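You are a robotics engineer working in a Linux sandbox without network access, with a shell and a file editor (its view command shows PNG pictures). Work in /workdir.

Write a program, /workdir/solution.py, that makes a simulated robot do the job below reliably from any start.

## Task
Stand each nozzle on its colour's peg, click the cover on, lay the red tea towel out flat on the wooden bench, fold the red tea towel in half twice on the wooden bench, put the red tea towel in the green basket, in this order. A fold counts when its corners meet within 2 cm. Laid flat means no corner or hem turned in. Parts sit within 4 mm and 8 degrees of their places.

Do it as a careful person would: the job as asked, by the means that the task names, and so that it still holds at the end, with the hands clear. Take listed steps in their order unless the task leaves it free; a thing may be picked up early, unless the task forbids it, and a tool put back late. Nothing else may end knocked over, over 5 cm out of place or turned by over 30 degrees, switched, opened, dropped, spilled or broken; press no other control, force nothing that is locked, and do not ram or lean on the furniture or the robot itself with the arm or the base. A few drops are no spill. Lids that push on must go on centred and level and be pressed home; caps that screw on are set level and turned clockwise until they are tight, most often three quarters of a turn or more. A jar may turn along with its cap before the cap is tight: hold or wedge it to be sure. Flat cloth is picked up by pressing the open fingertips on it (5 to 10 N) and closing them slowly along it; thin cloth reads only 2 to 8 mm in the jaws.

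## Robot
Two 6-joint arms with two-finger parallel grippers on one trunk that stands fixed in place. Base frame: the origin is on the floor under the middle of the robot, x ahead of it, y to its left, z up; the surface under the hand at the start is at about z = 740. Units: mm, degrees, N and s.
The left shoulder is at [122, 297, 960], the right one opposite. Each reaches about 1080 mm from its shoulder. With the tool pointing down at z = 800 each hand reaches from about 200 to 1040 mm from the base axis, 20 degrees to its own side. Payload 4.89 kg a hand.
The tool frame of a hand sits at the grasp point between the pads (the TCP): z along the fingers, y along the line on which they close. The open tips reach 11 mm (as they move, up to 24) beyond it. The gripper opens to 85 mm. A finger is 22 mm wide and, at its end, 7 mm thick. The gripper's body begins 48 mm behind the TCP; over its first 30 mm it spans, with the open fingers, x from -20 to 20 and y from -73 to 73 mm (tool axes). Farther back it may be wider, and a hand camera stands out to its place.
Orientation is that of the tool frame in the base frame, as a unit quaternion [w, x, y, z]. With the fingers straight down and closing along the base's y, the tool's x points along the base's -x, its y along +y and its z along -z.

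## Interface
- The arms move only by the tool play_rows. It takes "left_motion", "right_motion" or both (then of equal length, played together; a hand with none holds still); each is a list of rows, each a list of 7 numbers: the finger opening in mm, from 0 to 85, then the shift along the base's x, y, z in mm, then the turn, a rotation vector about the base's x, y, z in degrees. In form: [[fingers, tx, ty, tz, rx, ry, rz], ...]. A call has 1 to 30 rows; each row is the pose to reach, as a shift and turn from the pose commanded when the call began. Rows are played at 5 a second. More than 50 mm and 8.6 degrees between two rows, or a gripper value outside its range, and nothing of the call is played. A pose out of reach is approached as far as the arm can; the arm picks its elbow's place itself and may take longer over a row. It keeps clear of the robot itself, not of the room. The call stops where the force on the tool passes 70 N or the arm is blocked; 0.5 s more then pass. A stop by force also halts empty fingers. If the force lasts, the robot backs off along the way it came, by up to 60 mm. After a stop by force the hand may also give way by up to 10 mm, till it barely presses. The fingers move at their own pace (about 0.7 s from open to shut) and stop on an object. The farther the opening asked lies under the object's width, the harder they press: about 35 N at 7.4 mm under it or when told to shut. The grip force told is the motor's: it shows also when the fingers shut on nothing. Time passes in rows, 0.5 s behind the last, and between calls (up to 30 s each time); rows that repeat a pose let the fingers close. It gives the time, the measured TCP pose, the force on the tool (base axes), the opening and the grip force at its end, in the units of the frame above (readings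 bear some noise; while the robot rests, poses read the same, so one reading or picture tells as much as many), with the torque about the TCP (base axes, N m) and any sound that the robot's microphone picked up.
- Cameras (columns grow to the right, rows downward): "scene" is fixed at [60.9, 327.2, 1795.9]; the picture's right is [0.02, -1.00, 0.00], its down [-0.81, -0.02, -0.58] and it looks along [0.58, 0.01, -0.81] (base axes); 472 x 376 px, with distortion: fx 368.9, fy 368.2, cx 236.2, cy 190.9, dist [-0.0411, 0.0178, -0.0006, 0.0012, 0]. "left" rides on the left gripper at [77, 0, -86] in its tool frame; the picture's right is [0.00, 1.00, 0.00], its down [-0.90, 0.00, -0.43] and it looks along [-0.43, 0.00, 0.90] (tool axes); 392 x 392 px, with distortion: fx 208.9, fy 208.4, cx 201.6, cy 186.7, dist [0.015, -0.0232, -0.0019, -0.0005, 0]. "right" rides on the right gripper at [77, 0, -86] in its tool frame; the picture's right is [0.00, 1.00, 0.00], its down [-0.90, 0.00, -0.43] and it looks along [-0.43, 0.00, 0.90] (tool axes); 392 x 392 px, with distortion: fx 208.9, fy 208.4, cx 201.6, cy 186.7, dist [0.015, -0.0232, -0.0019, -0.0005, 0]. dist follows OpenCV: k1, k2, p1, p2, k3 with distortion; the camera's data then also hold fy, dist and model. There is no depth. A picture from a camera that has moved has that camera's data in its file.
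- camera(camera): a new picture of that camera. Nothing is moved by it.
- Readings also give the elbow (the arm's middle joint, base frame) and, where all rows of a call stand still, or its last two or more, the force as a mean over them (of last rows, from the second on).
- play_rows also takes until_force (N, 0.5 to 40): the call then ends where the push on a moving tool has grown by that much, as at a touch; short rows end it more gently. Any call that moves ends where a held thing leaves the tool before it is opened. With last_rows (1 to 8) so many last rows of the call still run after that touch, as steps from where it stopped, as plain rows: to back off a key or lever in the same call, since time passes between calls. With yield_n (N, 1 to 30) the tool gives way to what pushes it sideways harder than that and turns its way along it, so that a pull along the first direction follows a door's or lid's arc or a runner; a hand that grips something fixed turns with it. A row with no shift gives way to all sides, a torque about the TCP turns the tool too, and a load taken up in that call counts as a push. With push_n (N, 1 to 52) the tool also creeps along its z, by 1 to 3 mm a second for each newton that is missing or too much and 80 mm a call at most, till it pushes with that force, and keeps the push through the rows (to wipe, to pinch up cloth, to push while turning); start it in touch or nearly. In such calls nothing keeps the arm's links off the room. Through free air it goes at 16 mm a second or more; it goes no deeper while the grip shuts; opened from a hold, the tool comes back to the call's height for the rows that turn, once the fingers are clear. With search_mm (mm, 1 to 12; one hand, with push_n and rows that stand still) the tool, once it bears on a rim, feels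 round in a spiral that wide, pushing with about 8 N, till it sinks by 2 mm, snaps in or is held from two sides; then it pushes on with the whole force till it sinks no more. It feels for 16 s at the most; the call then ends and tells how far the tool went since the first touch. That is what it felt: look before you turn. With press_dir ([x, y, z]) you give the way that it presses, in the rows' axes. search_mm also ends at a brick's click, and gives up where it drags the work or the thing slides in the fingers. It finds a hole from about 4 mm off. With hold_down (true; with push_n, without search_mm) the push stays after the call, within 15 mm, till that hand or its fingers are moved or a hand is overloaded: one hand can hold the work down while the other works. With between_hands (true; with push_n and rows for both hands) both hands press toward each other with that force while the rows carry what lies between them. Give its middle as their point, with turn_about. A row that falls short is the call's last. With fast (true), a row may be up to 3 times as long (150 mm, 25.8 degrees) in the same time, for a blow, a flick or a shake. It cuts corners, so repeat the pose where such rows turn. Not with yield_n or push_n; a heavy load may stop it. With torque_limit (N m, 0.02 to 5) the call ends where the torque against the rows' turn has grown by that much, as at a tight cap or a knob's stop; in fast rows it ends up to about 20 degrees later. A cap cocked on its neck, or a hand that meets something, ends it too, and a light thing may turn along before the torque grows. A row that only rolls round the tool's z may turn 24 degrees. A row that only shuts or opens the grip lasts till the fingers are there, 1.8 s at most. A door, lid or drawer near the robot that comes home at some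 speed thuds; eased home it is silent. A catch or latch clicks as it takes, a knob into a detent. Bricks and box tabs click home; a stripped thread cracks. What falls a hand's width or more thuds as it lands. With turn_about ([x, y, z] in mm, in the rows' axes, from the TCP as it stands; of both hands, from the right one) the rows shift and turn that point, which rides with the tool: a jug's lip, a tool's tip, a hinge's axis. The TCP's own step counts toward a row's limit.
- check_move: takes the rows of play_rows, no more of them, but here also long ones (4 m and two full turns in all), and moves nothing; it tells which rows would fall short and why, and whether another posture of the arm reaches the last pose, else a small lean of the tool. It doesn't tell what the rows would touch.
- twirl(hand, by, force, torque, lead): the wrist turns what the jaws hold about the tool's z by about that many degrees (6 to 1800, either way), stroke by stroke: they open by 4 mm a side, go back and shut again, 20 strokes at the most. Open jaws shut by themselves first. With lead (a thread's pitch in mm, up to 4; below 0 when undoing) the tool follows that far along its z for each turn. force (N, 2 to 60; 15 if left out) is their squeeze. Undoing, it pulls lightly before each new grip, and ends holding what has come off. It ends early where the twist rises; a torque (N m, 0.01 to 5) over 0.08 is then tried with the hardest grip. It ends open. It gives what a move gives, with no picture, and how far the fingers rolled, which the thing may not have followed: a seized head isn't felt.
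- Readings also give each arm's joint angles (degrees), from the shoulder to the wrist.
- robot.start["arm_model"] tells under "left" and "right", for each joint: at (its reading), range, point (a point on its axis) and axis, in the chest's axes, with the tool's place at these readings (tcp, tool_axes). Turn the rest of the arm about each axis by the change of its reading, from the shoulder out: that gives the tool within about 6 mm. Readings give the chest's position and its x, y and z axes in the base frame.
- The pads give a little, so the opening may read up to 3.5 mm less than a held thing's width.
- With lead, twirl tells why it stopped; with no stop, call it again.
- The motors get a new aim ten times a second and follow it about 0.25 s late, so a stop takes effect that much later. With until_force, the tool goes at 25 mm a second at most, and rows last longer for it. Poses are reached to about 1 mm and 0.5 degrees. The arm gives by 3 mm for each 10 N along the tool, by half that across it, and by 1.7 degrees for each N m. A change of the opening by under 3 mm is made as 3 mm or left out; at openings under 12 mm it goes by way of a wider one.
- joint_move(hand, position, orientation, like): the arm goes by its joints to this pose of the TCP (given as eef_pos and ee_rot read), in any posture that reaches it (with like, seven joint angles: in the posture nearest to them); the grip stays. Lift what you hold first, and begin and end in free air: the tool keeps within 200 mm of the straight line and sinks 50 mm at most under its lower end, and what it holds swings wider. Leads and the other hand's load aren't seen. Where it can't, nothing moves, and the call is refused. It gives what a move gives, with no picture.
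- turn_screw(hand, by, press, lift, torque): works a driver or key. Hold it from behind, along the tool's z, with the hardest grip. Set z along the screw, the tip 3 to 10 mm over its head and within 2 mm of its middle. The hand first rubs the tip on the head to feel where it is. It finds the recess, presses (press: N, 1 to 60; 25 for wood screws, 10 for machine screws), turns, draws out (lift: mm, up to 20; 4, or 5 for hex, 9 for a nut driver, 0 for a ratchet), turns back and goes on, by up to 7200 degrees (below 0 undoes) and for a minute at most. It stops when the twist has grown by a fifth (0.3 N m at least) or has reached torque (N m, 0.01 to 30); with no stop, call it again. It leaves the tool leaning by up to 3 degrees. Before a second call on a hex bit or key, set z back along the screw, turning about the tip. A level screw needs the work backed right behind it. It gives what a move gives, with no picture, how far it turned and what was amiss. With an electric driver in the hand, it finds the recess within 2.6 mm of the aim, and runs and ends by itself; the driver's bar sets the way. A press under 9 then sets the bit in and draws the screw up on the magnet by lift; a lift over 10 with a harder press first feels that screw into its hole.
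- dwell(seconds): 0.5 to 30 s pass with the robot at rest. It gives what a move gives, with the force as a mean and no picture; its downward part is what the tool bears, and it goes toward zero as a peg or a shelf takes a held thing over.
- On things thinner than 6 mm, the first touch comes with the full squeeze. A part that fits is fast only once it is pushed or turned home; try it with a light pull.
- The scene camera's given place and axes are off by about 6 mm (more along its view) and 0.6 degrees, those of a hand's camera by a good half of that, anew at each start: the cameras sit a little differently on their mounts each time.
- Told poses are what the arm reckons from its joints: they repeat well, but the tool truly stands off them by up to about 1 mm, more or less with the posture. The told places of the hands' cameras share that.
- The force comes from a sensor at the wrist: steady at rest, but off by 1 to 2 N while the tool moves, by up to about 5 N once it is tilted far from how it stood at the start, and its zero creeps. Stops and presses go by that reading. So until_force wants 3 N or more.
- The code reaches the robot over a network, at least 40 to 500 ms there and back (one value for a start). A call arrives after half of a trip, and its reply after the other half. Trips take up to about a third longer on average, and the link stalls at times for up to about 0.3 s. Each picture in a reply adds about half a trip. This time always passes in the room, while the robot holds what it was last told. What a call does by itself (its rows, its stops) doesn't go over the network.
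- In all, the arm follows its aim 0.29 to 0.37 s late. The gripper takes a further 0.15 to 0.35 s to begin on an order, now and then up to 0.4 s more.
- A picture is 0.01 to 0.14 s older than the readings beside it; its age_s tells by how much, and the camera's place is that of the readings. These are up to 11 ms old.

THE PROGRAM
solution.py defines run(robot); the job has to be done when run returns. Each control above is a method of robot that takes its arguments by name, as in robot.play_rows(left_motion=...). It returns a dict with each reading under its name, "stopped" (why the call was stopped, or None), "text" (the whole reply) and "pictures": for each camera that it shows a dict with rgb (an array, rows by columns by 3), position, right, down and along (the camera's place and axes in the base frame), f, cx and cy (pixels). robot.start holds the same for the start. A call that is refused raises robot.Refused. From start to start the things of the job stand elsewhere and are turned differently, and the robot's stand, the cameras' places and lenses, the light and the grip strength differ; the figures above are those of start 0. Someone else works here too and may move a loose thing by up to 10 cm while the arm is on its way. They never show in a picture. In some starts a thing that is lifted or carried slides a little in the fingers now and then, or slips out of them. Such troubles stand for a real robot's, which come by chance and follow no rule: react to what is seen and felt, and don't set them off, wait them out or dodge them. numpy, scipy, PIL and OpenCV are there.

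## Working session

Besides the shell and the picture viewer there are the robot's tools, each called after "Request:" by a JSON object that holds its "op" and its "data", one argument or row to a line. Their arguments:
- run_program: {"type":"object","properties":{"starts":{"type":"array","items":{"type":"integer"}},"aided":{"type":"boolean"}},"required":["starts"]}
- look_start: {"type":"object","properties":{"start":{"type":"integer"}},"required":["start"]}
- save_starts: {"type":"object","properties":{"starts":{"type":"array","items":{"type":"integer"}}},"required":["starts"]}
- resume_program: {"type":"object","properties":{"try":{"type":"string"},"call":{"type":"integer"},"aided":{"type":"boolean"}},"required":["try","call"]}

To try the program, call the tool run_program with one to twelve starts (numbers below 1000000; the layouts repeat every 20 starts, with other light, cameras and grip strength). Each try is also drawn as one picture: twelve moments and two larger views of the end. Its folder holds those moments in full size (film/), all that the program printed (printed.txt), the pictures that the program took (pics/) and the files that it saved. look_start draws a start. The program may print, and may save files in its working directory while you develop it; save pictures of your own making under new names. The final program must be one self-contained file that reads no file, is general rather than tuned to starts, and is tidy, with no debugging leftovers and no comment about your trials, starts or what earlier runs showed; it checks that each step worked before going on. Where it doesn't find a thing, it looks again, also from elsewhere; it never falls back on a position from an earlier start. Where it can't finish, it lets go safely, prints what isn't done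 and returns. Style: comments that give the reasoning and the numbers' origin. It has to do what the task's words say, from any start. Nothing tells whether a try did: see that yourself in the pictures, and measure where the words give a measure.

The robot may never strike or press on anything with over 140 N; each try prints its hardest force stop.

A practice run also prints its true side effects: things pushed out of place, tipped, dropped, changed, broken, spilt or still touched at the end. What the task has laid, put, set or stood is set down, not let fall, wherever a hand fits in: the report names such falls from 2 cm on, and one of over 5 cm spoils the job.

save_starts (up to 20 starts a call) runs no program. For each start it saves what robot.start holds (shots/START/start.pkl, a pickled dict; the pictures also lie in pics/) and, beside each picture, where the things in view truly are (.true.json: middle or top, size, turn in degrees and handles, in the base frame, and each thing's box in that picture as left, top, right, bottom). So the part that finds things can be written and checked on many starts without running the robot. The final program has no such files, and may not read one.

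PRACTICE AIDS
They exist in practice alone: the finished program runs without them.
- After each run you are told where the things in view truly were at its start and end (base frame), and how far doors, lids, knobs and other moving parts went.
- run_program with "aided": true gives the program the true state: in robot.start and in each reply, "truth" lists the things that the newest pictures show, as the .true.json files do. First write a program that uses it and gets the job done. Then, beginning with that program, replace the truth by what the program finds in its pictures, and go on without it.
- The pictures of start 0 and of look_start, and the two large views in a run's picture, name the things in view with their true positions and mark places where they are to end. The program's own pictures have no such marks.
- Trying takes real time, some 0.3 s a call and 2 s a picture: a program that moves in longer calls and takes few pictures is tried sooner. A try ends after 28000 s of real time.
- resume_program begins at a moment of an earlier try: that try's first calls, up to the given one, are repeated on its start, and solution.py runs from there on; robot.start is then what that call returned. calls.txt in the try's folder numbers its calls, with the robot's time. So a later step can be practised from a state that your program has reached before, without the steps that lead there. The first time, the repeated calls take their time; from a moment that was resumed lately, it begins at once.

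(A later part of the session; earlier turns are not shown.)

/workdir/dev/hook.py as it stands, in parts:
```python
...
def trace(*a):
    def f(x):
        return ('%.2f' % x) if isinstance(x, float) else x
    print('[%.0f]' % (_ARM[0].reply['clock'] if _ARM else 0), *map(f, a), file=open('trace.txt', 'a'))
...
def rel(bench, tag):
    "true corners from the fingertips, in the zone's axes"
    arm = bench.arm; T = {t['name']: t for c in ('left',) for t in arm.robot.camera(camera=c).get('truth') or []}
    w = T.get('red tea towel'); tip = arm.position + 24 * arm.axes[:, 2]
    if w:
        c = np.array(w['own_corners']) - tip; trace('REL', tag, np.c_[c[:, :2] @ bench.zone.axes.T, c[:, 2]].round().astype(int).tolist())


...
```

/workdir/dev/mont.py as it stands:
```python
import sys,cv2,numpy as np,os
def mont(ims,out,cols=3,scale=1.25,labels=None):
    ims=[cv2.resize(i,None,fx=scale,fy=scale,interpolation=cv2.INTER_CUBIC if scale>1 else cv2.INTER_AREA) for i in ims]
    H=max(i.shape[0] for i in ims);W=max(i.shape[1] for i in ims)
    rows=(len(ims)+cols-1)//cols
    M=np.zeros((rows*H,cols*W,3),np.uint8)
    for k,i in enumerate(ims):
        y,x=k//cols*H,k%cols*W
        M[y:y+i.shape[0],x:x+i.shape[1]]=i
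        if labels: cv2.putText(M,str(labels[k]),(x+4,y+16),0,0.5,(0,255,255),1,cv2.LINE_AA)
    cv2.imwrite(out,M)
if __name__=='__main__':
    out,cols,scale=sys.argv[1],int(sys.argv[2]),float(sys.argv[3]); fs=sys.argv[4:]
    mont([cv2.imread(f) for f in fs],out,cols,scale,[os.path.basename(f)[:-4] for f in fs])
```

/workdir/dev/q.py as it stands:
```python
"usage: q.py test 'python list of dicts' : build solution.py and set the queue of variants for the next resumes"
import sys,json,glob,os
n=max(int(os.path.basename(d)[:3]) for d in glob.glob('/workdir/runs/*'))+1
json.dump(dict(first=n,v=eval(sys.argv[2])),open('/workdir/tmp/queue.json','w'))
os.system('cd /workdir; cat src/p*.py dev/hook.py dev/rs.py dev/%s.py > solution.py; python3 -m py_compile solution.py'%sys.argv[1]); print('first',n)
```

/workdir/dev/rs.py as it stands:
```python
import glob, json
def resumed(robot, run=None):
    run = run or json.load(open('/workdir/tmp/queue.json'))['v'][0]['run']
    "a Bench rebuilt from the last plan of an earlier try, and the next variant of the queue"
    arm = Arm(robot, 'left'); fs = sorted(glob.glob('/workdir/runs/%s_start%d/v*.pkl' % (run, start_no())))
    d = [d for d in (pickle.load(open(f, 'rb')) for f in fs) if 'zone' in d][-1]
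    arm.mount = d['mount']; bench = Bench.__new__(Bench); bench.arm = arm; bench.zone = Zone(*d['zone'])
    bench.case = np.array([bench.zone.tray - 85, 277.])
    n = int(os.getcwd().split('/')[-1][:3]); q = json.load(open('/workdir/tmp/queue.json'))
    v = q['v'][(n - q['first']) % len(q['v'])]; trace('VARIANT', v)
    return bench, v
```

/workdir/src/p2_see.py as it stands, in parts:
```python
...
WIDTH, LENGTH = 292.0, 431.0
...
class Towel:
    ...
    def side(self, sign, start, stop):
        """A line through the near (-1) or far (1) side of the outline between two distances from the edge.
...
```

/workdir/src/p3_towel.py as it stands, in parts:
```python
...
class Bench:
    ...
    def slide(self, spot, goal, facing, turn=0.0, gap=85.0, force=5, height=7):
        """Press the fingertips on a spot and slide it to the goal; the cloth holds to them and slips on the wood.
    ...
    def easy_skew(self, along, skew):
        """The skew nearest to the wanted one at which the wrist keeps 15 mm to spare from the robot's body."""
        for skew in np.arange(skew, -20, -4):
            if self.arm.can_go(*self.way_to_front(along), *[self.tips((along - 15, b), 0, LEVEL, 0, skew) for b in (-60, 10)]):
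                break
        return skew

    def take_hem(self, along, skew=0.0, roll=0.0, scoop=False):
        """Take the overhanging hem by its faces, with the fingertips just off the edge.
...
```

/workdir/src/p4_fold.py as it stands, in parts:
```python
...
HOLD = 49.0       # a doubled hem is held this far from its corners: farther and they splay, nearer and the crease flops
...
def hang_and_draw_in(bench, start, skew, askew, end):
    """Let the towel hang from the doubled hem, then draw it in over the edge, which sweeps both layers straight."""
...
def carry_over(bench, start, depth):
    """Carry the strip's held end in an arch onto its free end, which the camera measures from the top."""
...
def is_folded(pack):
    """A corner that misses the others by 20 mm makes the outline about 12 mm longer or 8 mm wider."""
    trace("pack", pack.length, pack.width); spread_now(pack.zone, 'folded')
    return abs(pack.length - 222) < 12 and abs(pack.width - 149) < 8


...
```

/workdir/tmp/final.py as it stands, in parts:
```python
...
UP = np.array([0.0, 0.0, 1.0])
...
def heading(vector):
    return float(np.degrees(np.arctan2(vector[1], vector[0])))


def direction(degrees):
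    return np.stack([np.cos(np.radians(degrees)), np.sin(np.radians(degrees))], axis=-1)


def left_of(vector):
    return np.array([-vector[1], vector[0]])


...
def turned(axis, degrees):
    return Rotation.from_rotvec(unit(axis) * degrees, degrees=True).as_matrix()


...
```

```bash
cd /workdir; cat > dev/g18.py <<'E'
V = {}
def doubled_hem(bench, least):
    for count in range(5):
        towel = bench.towel()
        foot, inward = towel.side(-1, 90, 370)
        sideward = -left_of(inward)
        across, reach = (towel.outline - foot) @ sideward, (towel.outline - foot) @ inward
        rear = foot + inward * (np.median(reach[(abs(across - 40) < 25) & (reach > 300)]) - 1.5)
        hold = rear - LENGTH * inward + (across[reach < 40].min() + 1 + HOLD) * sideward
        lag, askew = hold[1] + (least + 26) / 2, 87 - heading(inward)
        trace("cone", rear, inward * 57.3, hold, across[reach < 40].min())
        if count == 4 or (least < -hold[1] < 27 and askew < V.get('lim', 5)):
            break
        if askew >= V.get('lim', 5):
            spot = hold + V.get('s', 60) * inward + V.get('t', 10) * sideward
            turn = askew - V.get('to', 0)
            goal = rear + turned(UP, turn)[:2, :2] @ (spot - rear)
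            new = rear + turned(UP, turn)[:2, :2] @ (hold - rear)
            goal[1] -= V.get('k', 1) * (new[1] + 20)
            bench.slide(spot, goal, inward if V.get('along') else sideward, turn, gap=V.get('gap', 50))
        elif lag > 0:
            spot = hold + 50 * inward + 10 * sideward
            bench.slide(spot, spot - (lag + 3) * inward, sideward, gap=50)
        else:
            spot = rear - 70 * inward + 60 * sideward
            bench.slide(spot, spot + (2 - lag) * inward, sideward, gap=50)
    return hold, direction(heading(inward) + 3)

def second_part(bench):
    for least in (15, 21, 22):
        hold, inward = doubled_hem(bench, least)
        along, square = hold[0] - hold[1] * inward[0], 90 - heading(inward)
        skew = bench.easy_skew(along, square)
        start = bench.take_hem(along, skew, scoop=True)
        if start is not None:
            break
    rel(bench, 'held')
    depth = start[1] - hold[1]
    trace("hem skew", skew, square, depth)
    end = np.array([bench.zone.tray + 125, LENGTH - depth + 5])
    hang_and_draw_in(bench, start, skew, skew - square, end) and carry_over(bench, end, depth)
    is_folded(bench.towel())

@guarded
def run(robot):
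    bench, v = resumed(robot); V.update(v)
    second_part(bench)
E
python3 dev/q.py g18 "[dict(run='116',along=1,t=25)]"
```

```text
first 117
```

Request:
{"op": "resume_program", "data": {
  "try": "116_start91",
  "call": 199,
  "aided": true
}}

```text
start 91: the program ran to its end; ended at 462 s after 31 calls; force stops 0; side effects: towel basket was pushed out of place; picture: runs/117_start91/film.png
truly, at the start (base frame, mm): red piping nozzle middle [583.0, 233.0, 766.0], turned -135.0 degrees; orange piping nozzle middle [474.0, 257.0, 766.0], turned -135.0 degrees; yellow piping nozzle middle [651.0, 165.0, 766.0], turned -135.0 degrees; green piping nozzle middle [516.0, 300.0, 766.0], turned -135.0 degrees; blue piping nozzle middle [608.0, 123.0, 766.0], turned -135.0 degrees; purple piping nozzle middle [541.0, 190.0, 766.0], turned -135.0 degrees; case cover middle [610.0, 370.0, 784.0], turned -135.0 degrees; red tea towel middle [846.0, 495.0, 759.0], its own corners [[944.0, 497.0, 741.0], [928.0, 422.0, 741.0], [731.0, 543.0, 741.0], [847.0, 643.0, 741.0]], 26% lying open; wooden bench top [996.0, 362.0, 740.0], turned -135.0 degrees; towel basket top [1039.0, 665.0, 744.0], turned -111.0 degrees; nozzle tray middle [617.0, 267.0, 746.0], turned -135.0 degrees; nozzle case middle [721.0, 260.0, 765.0], turned -135.0 degrees
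truly, at the end (base frame, mm): red piping nozzle middle [696.0, 235.0, 782.0], turned 108.0 degrees; orange piping nozzle middle [734.0, 225.0, 782.0], turned -141.0 degrees; yellow piping nozzle middle [760.0, 253.0, 782.0], turned -82.0 degrees; green piping nozzle middle [750.0, 289.0, 782.0], turned 150.0 degrees; blue piping nozzle middle [714.0, 300.0, 782.0], turned -103.0 degrees; purple piping nozzle middle [685.0, 273.0, 782.0], turned -48.0 degrees; case cover middle [723.0, 262.0, 793.0], turned -101.0 degrees; red tea towel middle [735.0, 528.0, 745.0], its own corners [[612.0, 545.0, 741.0], [611.0, 540.0, 742.0], [611.0, 545.0, 744.0], [614.0, 542.0, 754.0]], 26% lying open; wooden bench top [996.0, 362.0, 740.0], turned -135.0 degrees; towel basket top [1087.0, 713.0, 744.0], turned -112.0 degrees; nozzle case middle [723.0, 262.0, 765.0], turned -135.0 degrees
```

Request:
{"op": "resume_program", "data": {
  "try": "116_start96",
  "call": 200,
  "aided": true
}}

```text
start 96: the program ran to its end; ended at 511 s after 31 calls; force stops 0; side effects: none; picture: runs/118_start96/film.png
truly, at the start (base frame, mm): red piping nozzle middle [548.0, 268.0, 766.0], turned -135.0 degrees; orange piping nozzle middle [438.0, 293.0, 766.0], turned -135.0 degrees; yellow piping nozzle middle [615.0, 201.0, 766.0], turned -135.0 degrees; green piping nozzle middle [481.0, 335.0, 766.0], turned -135.0 degrees; blue piping nozzle middle [573.0, 158.0, 766.0], turned -135.0 degrees; purple piping nozzle middle [506.0, 226.0, 766.0], turned -135.0 degrees; case cover middle [575.0, 405.0, 784.0], turned -135.0 degrees; red tea towel middle [812.0, 530.0, 759.0], its own corners [[909.0, 532.0, 741.0], [893.0, 458.0, 741.0], [693.0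, 573.0, 741.0], [820.0, 677.0, 741.0]], 26% lying open; wooden bench top [960.0, 397.0, 740.0], turned -135.0 degrees; towel basket top [1008.0, 721.0, 744.0], turned -119.0 degrees; nozzle tray middle [582.0, 302.0, 746.0], turned -135.0 degrees; nozzle case middle [685.0, 295.0, 765.0], turned -135.0 degrees; nozzle leaflet middle [919.0, 23.0, 873.0], turned -136.0 degrees
truly, at the end (base frame, mm): red piping nozzle middle [659.0, 266.0, 782.0], turned 118.0 degrees; orange piping nozzle middle [697.0, 255.0, 782.0], turned -137.0 degrees; yellow piping nozzle middle [724.0, 283.0, 782.0], turned -97.0 degrees; green piping nozzle middle [715.0, 320.0, 782.0], turned 151.0 degrees; blue piping nozzle middle [678.0, 331.0, 782.0], turned -106.0 degrees; purple piping nozzle middle [650.0, 305.0, 782.0], turned -53.0 degrees; case cover middle [687.0, 294.0, 793.0], turned -103.0 degrees; red tea towel middle [712.0, 570.0, 746.0], its own corners [[585.0, 586.0, 741.0], [593.0, 591.0, 744.0], [597.0, 593.0, 749.0], [593.0, 589.0, 757.0]], 26% lying open; wooden bench top [960.0, 397.0, 740.0], turned -135.0 degrees; towel basket top [1040.0, 753.0, 744.0], turned -119.0 degrees; nozzle case middle [687.0, 294.0, 765.0], turned -136.0 degrees
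```

```bash
cd /workdir; cat runs/117*/trace.txt runs/118*/trace.txt | cut -c1-220; python3 dev/mont.py /tmp/m.jpg 4 0.6 runs/117*/v*.jpg runs/118*/v*.jpg
```

```text
[391] VARIANT {'run': '116', 'along': 1, 't': 25}
[392] TOWEL 0 doubled_h [[138, 241], [-90, 410], [-196, -7], [-194, -9]] [1, 1, -2, 15] 0.61 31 seen 0.596 437 268 [[-199, -13], [-51, -14], [138, 249], [-91, 406]]
[392] cone [-98.6 404.9] [13.5 55.7] [-152.2  -25.6] -0.39
[400] slide [-113.7   26.8] [-43.5  38.6] 10.67 0.00 None [-2.6 -1.   5. ] [-0.5 -0.1 -4.4]
[405] TOWEL 1 doubled_h [[141, 246], [-94, 406], [-119, -16], [-119, -17]] [1, 1, -7, 7] 0.58 34 seen 0.574 419 268 [[-122, -18], [20, -24], [141, 253], [-94, 402]]
[405] cone [-112.4  396.9] [ 3.3 57.2] [-75.1 -36.9] 11.99
[411] slide [-56.5 323.6] [-55.5 342. ] 0.00 0.00 None [-2.4  2.2  6.3] [-0.   0.3 -4.8]
[415] TOWEL 2 doubled_h [[143, 259], [-93, 418], [-122, -12], [-122, -10]] [1, 1, -2, 10] 0.58 35 seen 0.579 431 260 [[-124, -13], [19, -21], [90, 331], [-95, 413]]
[415] cone [-110.4  409.8] [ 2.8 57.2] [-76.3 -23.3] 4.78
[426] hem -76.45 2.30 [-5.3 -0.1  0.9]
[426] REL held [[220, 262, -7], [-16, 421, -7], [-44, -8, -8], [-45, -5, 2]]
[426] hem skew -0.25 -0.25 21.24
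[433] REL hang [[-34, 10, -434], [-41, 11, -426], [-45, -8, 5], [-38, 18, 1]]
[445] REL drawn [[-81, -418, -11], [-86, -415, -10], [-44, -2, 6], [-42, 14, -5]]
[449] TOWEL 3 second_pa [[-131, -3], [-137, 2], [-119, 220], [-111, 243]] [1, 2, 181, 177] 0.31 187 seen 0.292 264 168 [[-139, 0], [12, -25], [35, 211], [-114, 257]]
[449] free end [-140.7    0. ] [ 5.3 57.1] 146.09 -3.43
[453] goal [-89.3   1. ]
[453] REL down [[-43, -4, -16], [-47, -1, -15], [-45, -3, -7], [-44, 2, 2]]
[462] TOWEL 4 second_pa [[-132, -3], [-137, 0], [-133, -3], [-133, 1]] [1, 2, 4, 14] 0.26 27 seen 0.256 223 154 [[-137, -5], [6, -19], [29, 192], [-120, 207]]
[462] pack 222.94 153.55
[462] SPREAD folded 5 13 [[-132, -3, 1], [-137, 0, 2], [-133, -3, 4], [-133, 1, 14]] 0.26 27
[432] VARIANT {'run': '116', 'along': 1, 't': 25}
[433] TOWEL 0 doubled_h [[133, 240], [-89, 412], [-191, -9], [-194, -9]] [1, 1, -3, 15] 0.59 32 seen 0.587 438 262 [[-199, -13], [-50, -17], [131, 252], [-94, 408]]
[433] cone [-100.8  407.9] [12.6 55.9] [-151.4  -22.5] -5.04
[441] slide [-113.8   30.6] [-50.3  38.6] 9.66 0.00 None [-1.9 -0.9  5.4] [-1.  -0.3 -6.4]
[447] TOWEL 1 doubled_h [[137, 250], [-94, 407], [-120, -15], [-127, -20]] [1, 1, -11, 3] 0.57 30 seen 0.570 426 258 [[-128, -19], [18, -25], [81, 334], [-100, 403]]
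[447] cone [-113.3  399.7] [ 3.3 57.2] [-81.1 -33.8] 6.92
[453] slide [-57.4 326.4] [-56.5 341.7] 0.00 0.00 None [-1.1  1.5  4.5] [-0.5  0.8 -7.4]
[457] TOWEL 2 doubled_h [[140, 265], [-95, 416], [-125, -12], [-132, -15]] [1, 1, -9, 4] 0.58 30 seen 0.581 431 258 [[-133, -13], [14, -27], [138, 278], [-100, 413]]
[457] cone [-110.9  411. ] [ 3.  57.2] [-83.6 -22.1] 0.16
[470] hem -83.62 2.80 [-2.2  0.3  2. ]
[470] REL held [[224, 267, -7], [-12, 418, -7], [-35, -7, -9], [-44, -7, 10]]
[470] hem skew 0.03 0.03 20.06
[477] REL hang [[-45, 22, -429], [21, 16, -431], [-41, -8, -9], [-41, 16, 3]]
[490] REL drawn [[-76, -419, -11], [-66, -417, -7], [-41, -2, -7], [-44, 12, 0]]
[495] TOWEL 3 second_pa [[-127, 0], [-117, 2], [-112, 233], [-111, 244]] [1, 5, 165, 180] 0.30 187 seen 0.313 276 216 [[-125, 0], [18, -17], [33, 226], [-108, 259]]
[495] free end [-124.3    0. ] [ 3.4 57.2] 141.04 -1.03
[500] goal [-75.5   4.2]
[500] REL down [[-51, -4, -16], [-42, -2, -14], [-38, 0, -5], [-43, 4, 9]]
[510] TOWEL 4 second_pa [[-127, 0], [-117, 2], [-113, 4], [-119, 4]] [1, 4, 9, 17] 0.26 27 seen 0.253 223 153 [[-126, -1], [17, -13], [35, 201], [-113, 209]]
[510] pack 223.42 152.65
[510] SPREAD folded 14 18 [[-127, 0, 1], [-117, 2, 4], [-113, 4, 9], [-119, 4, 17]] 0.26 27
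```

View /tmp/m.jpg

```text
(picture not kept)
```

```bash
cd /workdir; python3 - <<'E'
s=open('dev/g18.py').read()
s=s.replace("lag, askew = hold[1] + (least + 26) / 2, 87 - heading(inward)","least = V.get('least', least); lag, askew = hold[1] + least + 3, 87 - heading(inward)")
s=s.replace("(least < -hold[1] < 27 and","(abs(lag) < 3.5 and")
s=s.replace("(new[1] + 20)","(new[1] + V.get('aim', 20))")
open('dev/g18.py','w').write(s)
E
python3 dev/q.py g18 "[dict(run='116',lim=99,least=14),dict(run='116',lim=99,least=14),dict(run='116',along=1,t=25,least=14,to=3,lim=7,aim=14),dict(run='116',along=1,t=25,least=14,to=3,lim=7,aim=14)]"
```

```text
first 119
```

Request:
{"op": "resume_program", "data": {
  "try": "116_start91",
  "call": 199,
  "aided": true
}}

```text
start 91: the program ran to its end; ended at 449 s after 26 calls; force stops 0; side effects: towel basket was pushed out of place; picture: runs/119_start91/film.png
truly, at the start (base frame, mm): red piping nozzle middle [583.0, 233.0, 766.0], turned -135.0 degrees; orange piping nozzle middle [474.0, 257.0, 766.0], turned -135.0 degrees; yellow piping nozzle middle [651.0, 165.0, 766.0], turned -135.0 degrees; green piping nozzle middle [516.0, 300.0, 766.0], turned -135.0 degrees; blue piping nozzle middle [608.0, 123.0, 766.0], turned -135.0 degrees; purple piping nozzle middle [541.0, 190.0, 766.0], turned -135.0 degrees; case cover middle [610.0, 370.0, 784.0], turned -135.0 degrees; red tea towel middle [846.0, 495.0, 759.0], its own corners [[944.0, 497.0, 741.0], [928.0, 422.0, 741.0], [731.0, 543.0, 741.0], [847.0, 643.0, 741.0]], 26% lying open; wooden bench top [996.0, 362.0, 740.0], turned -135.0 degrees; towel basket top [1039.0, 665.0, 744.0], turned -111.0 degrees; nozzle tray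 middle [617.0, 267.0, 746.0], turned -135.0 degrees; nozzle case middle [721.0, 260.0, 765.0], turned -135.0 degrees
truly, at the end (base frame, mm): red piping nozzle middle [696.0, 235.0, 782.0], turned 108.0 degrees; orange piping nozzle middle [734.0, 225.0, 782.0], turned -141.0 degrees; yellow piping nozzle middle [760.0, 253.0, 782.0], turned -82.0 degrees; green piping nozzle middle [750.0, 289.0, 782.0], turned 150.0 degrees; blue piping nozzle middle [714.0, 300.0, 782.0], turned -103.0 degrees; purple piping nozzle middle [685.0, 273.0, 782.0], turned -48.0 degrees; case cover middle [723.0, 262.0, 793.0], turned -101.0 degrees; red tea towel middle [736.0, 524.0, 745.0], its own corners [[615.0, 539.0, 741.0], [614.0, 535.0, 742.0], [610.0, 542.0, 744.0], [613.0, 539.0, 753.0]], 26% lying open; wooden bench top [996.0, 362.0, 740.0], turned -135.0 degrees; towel basket top [1087.0, 713.0, 744.0], turned -112.0 degrees; nozzle case middle [723.0, 262.0, 765.0], turned -135.0 degrees
```

Request:
{"op": "resume_program", "data": {
  "try": "116_start96",
  "call": 200,
  "aided": true
}}

```text
start 96: the program ran to its end; ended at 497 s after 26 calls; force stops 0; side effects: none; picture: runs/120_start96/film.png
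truly, at the start (base frame, mm): red piping nozzle middle [548.0, 268.0, 766.0], turned -135.0 degrees; orange piping nozzle middle [438.0, 293.0, 766.0], turned -135.0 degrees; yellow piping nozzle middle [615.0, 201.0, 766.0], turned -135.0 degrees; green piping nozzle middle [481.0, 335.0, 766.0], turned -135.0 degrees; blue piping nozzle middle [573.0, 158.0, 766.0], turned -135.0 degrees; purple piping nozzle middle [506.0, 226.0, 766.0], turned -135.0 degrees; case cover middle [575.0, 405.0, 784.0], turned -135.0 degrees; red tea towel middle [812.0, 530.0, 759.0], its own corners [[909.0, 532.0, 741.0], [893.0, 458.0, 741.0], [693.0, 573.0, 741.0], [820.0, 677.0, 741.0]], 26% lying open; wooden bench top [960.0, 397.0, 740.0], turned -135.0 degrees; towel basket top [1008.0, 721.0, 744.0], turned -119.0 degrees; nozzle tray middle [582.0, 302.0, 746.0], turned -135.0 degrees; nozzle case middle [685.0, 295.0, 765.0], turned -135.0 degrees; nozzle leaflet middle [919.0, 23.0, 873.0], turned -136.0 degrees
truly, at the end (base frame, mm): red piping nozzle middle [659.0, 266.0, 782.0], turned 118.0 degrees; orange piping nozzle middle [697.0, 255.0, 782.0], turned -137.0 degrees; yellow piping nozzle middle [724.0, 283.0, 782.0], turned -97.0 degrees; green piping nozzle middle [715.0, 320.0, 782.0], turned 151.0 degrees; blue piping nozzle middle [678.0, 331.0, 782.0], turned -106.0 degrees; purple piping nozzle middle [650.0, 305.0, 782.0], turned -53.0 degrees; case cover middle [687.0, 294.0, 793.0], turned -103.0 degrees; red tea towel middle [708.0, 561.0, 745.0], its own corners [[587.0, 578.0, 741.0], [589.0, 577.0, 743.0], [584.0, 584.0, 743.0], [584.0, 578.0, 754.0]], 25% lying open; wooden bench top [960.0, 397.0, 740.0], turned -135.0 degrees; towel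 basket top [1040.0, 753.0, 744.0], turned -119.0 degrees; nozzle case middle [687.0, 294.0, 765.0], turned -136.0 degrees
```

Request:
{"op": "resume_program", "data": {
  "try": "116_start91",
  "call": 199,
  "aided": true
}}

```text
start 91: the program ran to its end; ended at 486 s after 43 calls; force stops 0; side effects: towel basket was pushed out of place; picture: runs/121_start91/film.png
truly, at the start (base frame, mm): red piping nozzle middle [583.0, 233.0, 766.0], turned -135.0 degrees; orange piping nozzle middle [474.0, 257.0, 766.0], turned -135.0 degrees; yellow piping nozzle middle [651.0, 165.0, 766.0], turned -135.0 degrees; green piping nozzle middle [516.0, 300.0, 766.0], turned -135.0 degrees; blue piping nozzle middle [608.0, 123.0, 766.0], turned -135.0 degrees; purple piping nozzle middle [541.0, 190.0, 766.0], turned -135.0 degrees; case cover middle [610.0, 370.0, 784.0], turned -135.0 degrees; red tea towel middle [846.0, 495.0, 759.0], its own corners [[944.0, 497.0, 741.0], [928.0, 422.0, 741.0], [731.0, 543.0, 741.0], [847.0, 643.0, 741.0]], 26% lying open; wooden bench top [996.0, 362.0, 740.0], turned -135.0 degrees; towel basket top [1039.0, 665.0, 744.0], turned -111.0 degrees; nozzle tray middle [617.0, 267.0, 746.0], turned -135.0 degrees; nozzle case middle [721.0, 260.0, 765.0], turned -135.0 degrees
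truly, at the end (base frame, mm): red piping nozzle middle [696.0, 235.0, 782.0], turned 108.0 degrees; orange piping nozzle middle [734.0, 225.0, 782.0], turned -141.0 degrees; yellow piping nozzle middle [760.0, 253.0, 782.0], turned -82.0 degrees; green piping nozzle middle [750.0, 289.0, 782.0], turned 150.0 degrees; blue piping nozzle middle [714.0, 300.0, 782.0], turned -103.0 degrees; purple piping nozzle middle [685.0, 273.0, 782.0], turned -48.0 degrees; case cover middle [723.0, 262.0, 793.0], turned -101.0 degrees; red tea towel middle [814.0, 481.0, 745.0], its own corners [[990.0, 560.0, 741.0], [946.0, 278.0, 741.0], [602.0, 536.0, 741.0], [604.0, 535.0, 752.0]], 59% lying open; wooden bench top [996.0, 362.0, 740.0], turned -135.0 degrees; towel basket top [1087.0, 713.0, 744.0], turned -112.0 degrees; nozzle tray middle [618.0, 267.0, 746.0], turned -135.0 degrees; nozzle case middle [723.0, 262.0, 765.0], turned -135.0 degrees
```

Request:
{"op": "resume_program", "data": {
  "try": "116_start96",
  "call": 200,
  "aided": true
}}

```text
start 96: the program ran to its end; ended at 510 s after 31 calls; force stops 0; side effects: none; picture: runs/122_start96/film.png
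truly, at the start (base frame, mm): red piping nozzle middle [548.0, 268.0, 766.0], turned -135.0 degrees; orange piping nozzle middle [438.0, 293.0, 766.0], turned -135.0 degrees; yellow piping nozzle middle [615.0, 201.0, 766.0], turned -135.0 degrees; green piping nozzle middle [481.0, 335.0, 766.0], turned -135.0 degrees; blue piping nozzle middle [573.0, 158.0, 766.0], turned -135.0 degrees; purple piping nozzle middle [506.0, 226.0, 766.0], turned -135.0 degrees; case cover middle [575.0, 405.0, 784.0], turned -135.0 degrees; red tea towel middle [812.0, 530.0, 759.0], its own corners [[909.0, 532.0, 741.0], [893.0, 458.0, 741.0], [693.0, 573.0, 741.0], [820.0, 677.0, 741.0]], 26% lying open; wooden bench top [960.0, 397.0, 740.0], turned -135.0 degrees; towel basket top [1008.0, 721.0, 744.0], turned -119.0 degrees; nozzle tray middle [582.0, 302.0, 746.0], turned -135.0 degrees; nozzle case middle [685.0, 295.0, 765.0], turned -135.0 degrees; nozzle leaflet middle [919.0, 23.0, 873.0], turned -136.0 degrees
truly, at the end (base frame, mm): red piping nozzle middle [659.0, 266.0, 782.0], turned 118.0 degrees; orange piping nozzle middle [697.0, 255.0, 782.0], turned -137.0 degrees; yellow piping nozzle middle [724.0, 283.0, 782.0], turned -97.0 degrees; green piping nozzle middle [715.0, 320.0, 782.0], turned 151.0 degrees; blue piping nozzle middle [678.0, 331.0, 782.0], turned -106.0 degrees; purple piping nozzle middle [650.0, 305.0, 782.0], turned -53.0 degrees; case cover middle [687.0, 294.0, 793.0], turned -103.0 degrees; red tea towel middle [709.0, 563.0, 745.0], its own corners [[587.0, 582.0, 741.0], [589.0, 580.0, 743.0], [587.0, 587.0, 744.0], [587.0, 582.0, 755.0]], 26% lying open; wooden bench top [960.0, 397.0, 740.0], turned -135.0 degrees; towel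 basket top [1040.0, 753.0, 744.0], turned -119.0 degrees; nozzle case middle [687.0, 294.0, 765.0], turned -136.0 degrees
```

```bash
cd /workdir; for r in 119 120 121 122; do cat runs/$r*/trace.txt | grep -v "free end\|goal\|second_pa\|skew" | sed 's/seen.*//' | cut -c1-150; done
```

```text
[391] VARIANT {'run': '116', 'lim': 99, 'least': 14}
[392] TOWEL 0 doubled_h [[138, 241], [-90, 410], [-196, -7], [-194, -9]] [1, 1, -2, 15] 0.61 31 
[392] cone [-98.5 405. ] [13.6 55.7] [-151.7  -25.6] 0.16
[398] slide [-56.8 322.8] [-54.2 333.1] 0.00 0.00 None [-2.8  1.5  5.4] [ 0.6  0.5 -4.8]
[401] TOWEL 1 doubled_h [[139, 243], [-87, 417], [-192, -2], [-192, -2]] [1, 1, 2, 14] 0.61 32 
[401] cone [-96.2 412.3] [13.4 55.7] [-148.6  -18.4] -0.17
[413] hem -145.25 2.30 [-6.1 -0.2  1.6]
[413] REL held [[284, 249, -8], [59, 423, -8], [-46, 4, -8], [-47, 6, 4]]
[420] REL hang [[-37, 12, -435], [-42, 11, -429], [-46, -3, 4], [-34, 24, -1]]
[432] REL drawn [[-82, -418, -11], [-86, -415, -10], [-46, 3, 5], [-44, 15, -4]]
[440] REL down [[-43, 3, -16], [-47, 5, -15], [-46, -2, -5], [-46, 5, 4]]
[449] pack 225.37 152.87
[449] SPREAD folded 8 12 [[-135, 4, 1], [-138, 6, 2], [-136, -2, 4], [-136, 2, 13]] 0.26 26
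[432] VARIANT {'run': '116', 'lim': 99, 'least': 14}
[433] TOWEL 0 doubled_h [[133, 240], [-89, 412], [-191, -9], [-194, -9]] [1, 1, -3, 15] 0.59 32 
[433] cone [-100.6  408. ] [12.6 55.9] [-151.4  -22.4] -4.80
[439] slide [-57.5 326.5] [-55.9 333.7] 0.00 0.00 None [-1.4  1.2  3.9] [-0.8  0.4 -7.4]
[443] TOWEL 1 doubled_h [[133, 240], [-88, 416], [-192, -6], [-195, -4]] [1, 1, 2, 15] 0.59 32 
[443] cone [-98.9 412.6] [12.8 55.9] [-151.5  -17.5] -5.46
[456] hem -148.51 2.40 [-1.8 -0.4  1.5]
[456] REL held [[281, 244, -7], [60, 419, -7], [-44, 1, -4], [-48, 3, 7]]
[463] REL hang [[-44, 29, -428], [-19, 22, -425], [-45, -1, 5], [-36, 24, 4]]
[476] REL drawn [[-81, -418, -10], [-79, -415, -8], [-43, 6, 6], [-45, 15, -1]]
[485] REL down [[-44, 1, -16], [-43, 3, -14], [-44, -3, -1], [-48, 3, 8]]
[496] pack 225.77 150.56
[496] SPREAD folded 9 13 [[-131, 7, 1], [-130, 9, 3], [-129, 1, 3], [-133, 5, 14]] 0.25 25
[391] VARIANT {'run': '116', 'along': 1, 't': 25, 'least': 14, 'to': 3, 'lim': 7, 'aim': 14}
[392] TOWEL 0 doubled_h [[138, 241], [-90, 410], [-196, -7], [-194, -9]] [1, 1, -2, 15] 0.61 31 
[392] cone [-98.5 405. ] [13.6 55.7] [-151.7  -25.6] 0.16
[400] slide [-113.2   26.8] [-62.5  43.1] 7.69 0.00 None [-2.5 -0.2  4.5] [ 0.5 -0.5 -4.4]
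[404] TOWEL 1 doubled_h [[140, 243], [-90, 410], [-141, -11], [-141, -11]] [1, 1, -6, 10] 0.58 33 
[404] cone [-111.   402.6] [ 6.3 56.9] [-98.  -32.5] 11.04
[410] slide [-59.1 326.4] [-57.2 343.8] 0.00 0.00 None [-2.5  1.2  3.9] [-0.2  0.9 -4.7]
[414] TOWEL 2 doubled_h [[143, 256], [-91, 419], [-145, -8], [-144, -6]] [1, 1, 0, 12] 0.59 34 
[414] cone [-106.4  413.1] [ 6.2 57. ] [-99.4 -21.2] 3.98
[419] slide [-54.3 337. ] [-53.7 343.2] 0.00 0.00 None [-2.9  0.8  6.3] [-0.1  1.3 -4.6]
[423] TOWEL 3 doubled_h [[143, 256], [-88, 423], [-147, -4], [-146, -2]] [1, 1, 1, 12] 0.59 35 
[423] cone [-105.7  416.4] [ 6.3 56.9] [-100.7  -17.9] 3.04
[434] hem -99.64 2.00 [-6.6  0.1  1.2]
[444] TOWEL 4 doubled_h [[143, 256], [-88, 423], [-147, -3], [-145, -1]] [1, 1, 2, 12] 0.59 35 
[444] cone [-105.9  416.4] [ 6.4 56.9] [-100.8  -17.9] 3.34
[456] hem -99.76 1.60 [-5.8 -0.2  1.7]
[466] TOWEL 5 doubled_h [[143, 256], [-88, 423], [-145, -4], [-147, 0]] [1, 1, 1, 11] 0.59 35 
[466] cone [-105.6  416.3] [ 6.5 56.9] [-101.9  -17.9] 2.75
[478] hem -100.78 0.00 [-5.  -1.4  1.8]
[485] REL held [[249, 317, -199], [17, 483, -199], [-40, 57, -199], [-40, 59, -188]]
[432] VARIANT {'run': '116', 'along': 1, 't': 25, 'least': 14, 'to': 3, 'lim': 7, 'aim': 14}
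[433] TOWEL 0 doubled_h [[133, 240], [-89, 412], [-191, -9], [-194, -9]] [1, 1, -3, 15] 0.59 32 
[433] cone [-100.6  408. ] [12.6 55.9] [-151.1  -22.4] -4.73
[441] slide [-113.6   30.6] [-69.5  43.1] 6.69 0.00 None [-2.4 -0.6  5.7] [-0.8 -0.6 -6.5]
[446] TOWEL 1 doubled_h [[133, 240], [-90, 411], [-144, -11], [-150, -13]] [1, 1, -8, 5] 0.58 30 
[446] cone [-110.1  405.2] [ 6.8 56.9] [-105.5  -29.4] 6.31
[452] slide [-58.8 328.5] [-57.1 342.9] 0.00 0.00 None [-1.5  1.5  6.3] [-0.   1.1 -7.4]
[457] TOWEL 2 doubled_h [[137, 254], [-91, 420], [-147, -9], [-154, -7]] [1, 1, 1, 9] 0.58 30 
[457] cone [-107.   415.4] [ 6.6 56.9] [-107.3  -18.4] -0.35
[469] hem -106.15 2.40 [-2.   0.1  1.8]
[469] REL held [[243, 257, -7], [16, 424, -7], [-42, -4, -7], [-47, -1, 5]]
[476] REL hang [[-33, 11, -433], [-31, 10, -427], [-42, -5, 4], [-33, 23, 1]]
[489] REL drawn [[-78, -418, -10], [-78, -415, -8], [-40, 1, 7], [-43, 15, -3]]
[498] REL down [[-44, -1, -17], [-44, 2, -15], [-41, -3, -5], [-46, 4, 7]]
[509] pack 225.08 150.82
[509] SPREAD folded 7 14 [[-128, 4, 1], [-128, 7, 3], [-125, 1, 4], [-128, 4, 15]] 0.26 24
```

```bash
cd /workdir; cat > dev/heldpics.py <<'E'
import sys,glob,re,cv2,numpy as np
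out=[]
for d in sys.argv[1:]:
    d=glob.glob('runs/%s*'%d)[0]
    L=open(d+'/trace.txt').read().split('\n')
    i=[i for i,l in enumerate(L) if 'hem skew' in l][0]; t=float(L[i][1:].split(']')[0])
    C=[l.split() for l in open(d+'/calls.txt') if ' s ' in l]
    C=[c for c in C if c[0].isdigit() and c[3].startswith('camera')]
    c=min(C,key=lambda c:abs(float(c[1])-t))
    fs=glob.glob(d+'/pics/*_left.png'); f=min(fs,key=lambda f:abs(int(f.split('/')[-1][:3])-int(c[0])))
    im=cv2.resize(cv2.imread(f)[60:392,60:340],None,fx=1.35,fy=1.35,interpolation=cv2.INTER_CUBIC)
    cv2.putText(im,d[5:].replace('_start','/')+' '+f.split('/')[-1][:3]+' '+c[0],(5,20),0,0.7,(0,255,255),2); out.append(im)
while len(out)%4: out.append(out[0]*0)
cv2.imwrite('/tmp/m.jpg',np.vstack([np.hstack(out[i:i+4]) for i in range(0,len(out),4)]))
E
python3 dev/heldpics.py 116_start91 116_start96 116_start97 116_start92 116_start93 116_start99 116_start98 115_start88
```

```text
(no output)
```

View /tmp/m.jpg

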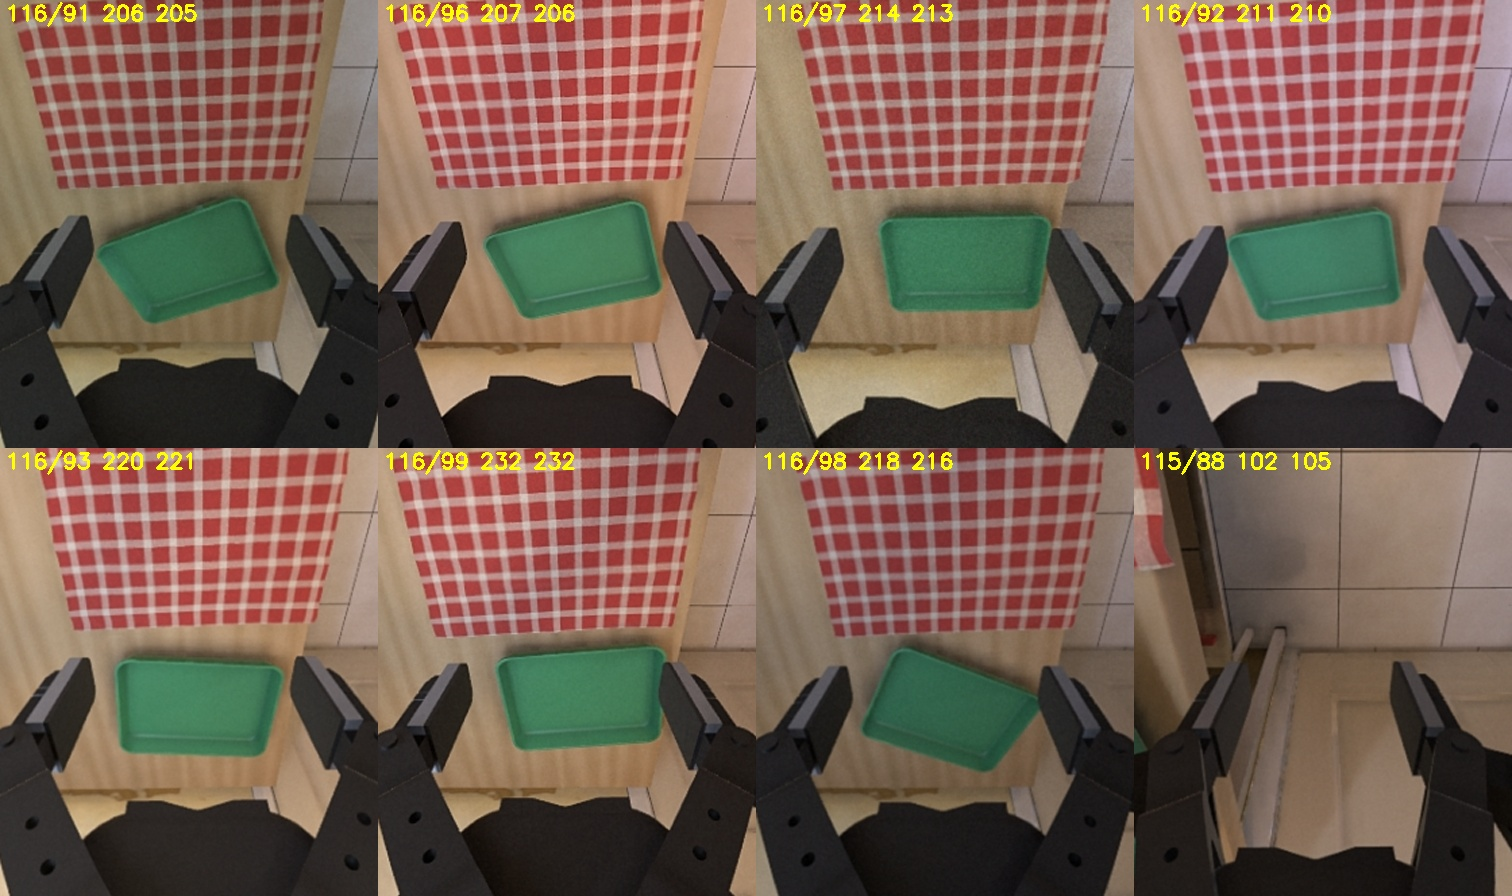

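```bash
cd /workdir; cat runs/116_start91/pics/261_left.json | head -c 700; echo; ls runs/116_start91/pics/*.png | wc -l; grep -c camera runs/116_start91/calls.txt; tail -3 runs/116_start91/calls.txt; cat > dev/heldpics.py <<'E'
import sys,glob,re,cv2,numpy as np
out=[]; k=int(sys.argv[1])
for d in sys.argv[2:]:
    d=glob.glob('runs/%s*'%d)[0]
    L=open(d+'/trace.txt').read().split('\n')
    i=[i for i,l in enumerate(L) if 'hem skew' in l][0]; t=float(L[i][1:].split(']')[0])
    C=[l.split() for l in open(d+'/calls.txt') if ' s ' in l]
    C=[c for c in C if c[0].isdigit() and c[3].startswith('camera')]
    j=min(range(len(C)),key=lambda j:abs(float(C[j][1])-t))
    fs=sorted(glob.glob(d+'/pics/*_left.png')); f=fs[j-len(C)+k]
    im=cv2.resize(cv2.imread(f)[60:392,60:340],None,fx=1.35,fy=1.35,interpolation=cv2.INTER_CUBIC)
    cv2.putText(im,d[5:].replace('_start','/')+' '+f.split('/')[-1][:3],(5,20),0,0.7,(0,255,255),2); out.append(im)
while len(out)%4: out.append(out[0]*0)
cv2.imwrite('/tmp/m.jpg',np.vstack([np.hstack(out[i:i+4]) for i in range(0,len(out),4)]))
E
python3 dev/heldpics.py 0 116_start91 116_start96 116_start97 116_start92 116_start93 116_start99 116_start98 115_start88
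```

```text
{"position": [818.2, 452.8, 1156.4], "right": [-0.7121, 0.7021, 0.0001], "down": [0.4738, 0.4804, 0.7381], "along": [0.5181, 0.5256, -0.6747], "f": 208.9, "cx": 201.6, "cy": 186.7, "fy": 208.4, "dist": [0.015, -0.0232, -0.0019, -0.0005, 0], "model": "radial", "age_s": 0.112}
62
59
253 514.3 s play_rows
254 514.4 s camera
255 515.8 s play_rows
```

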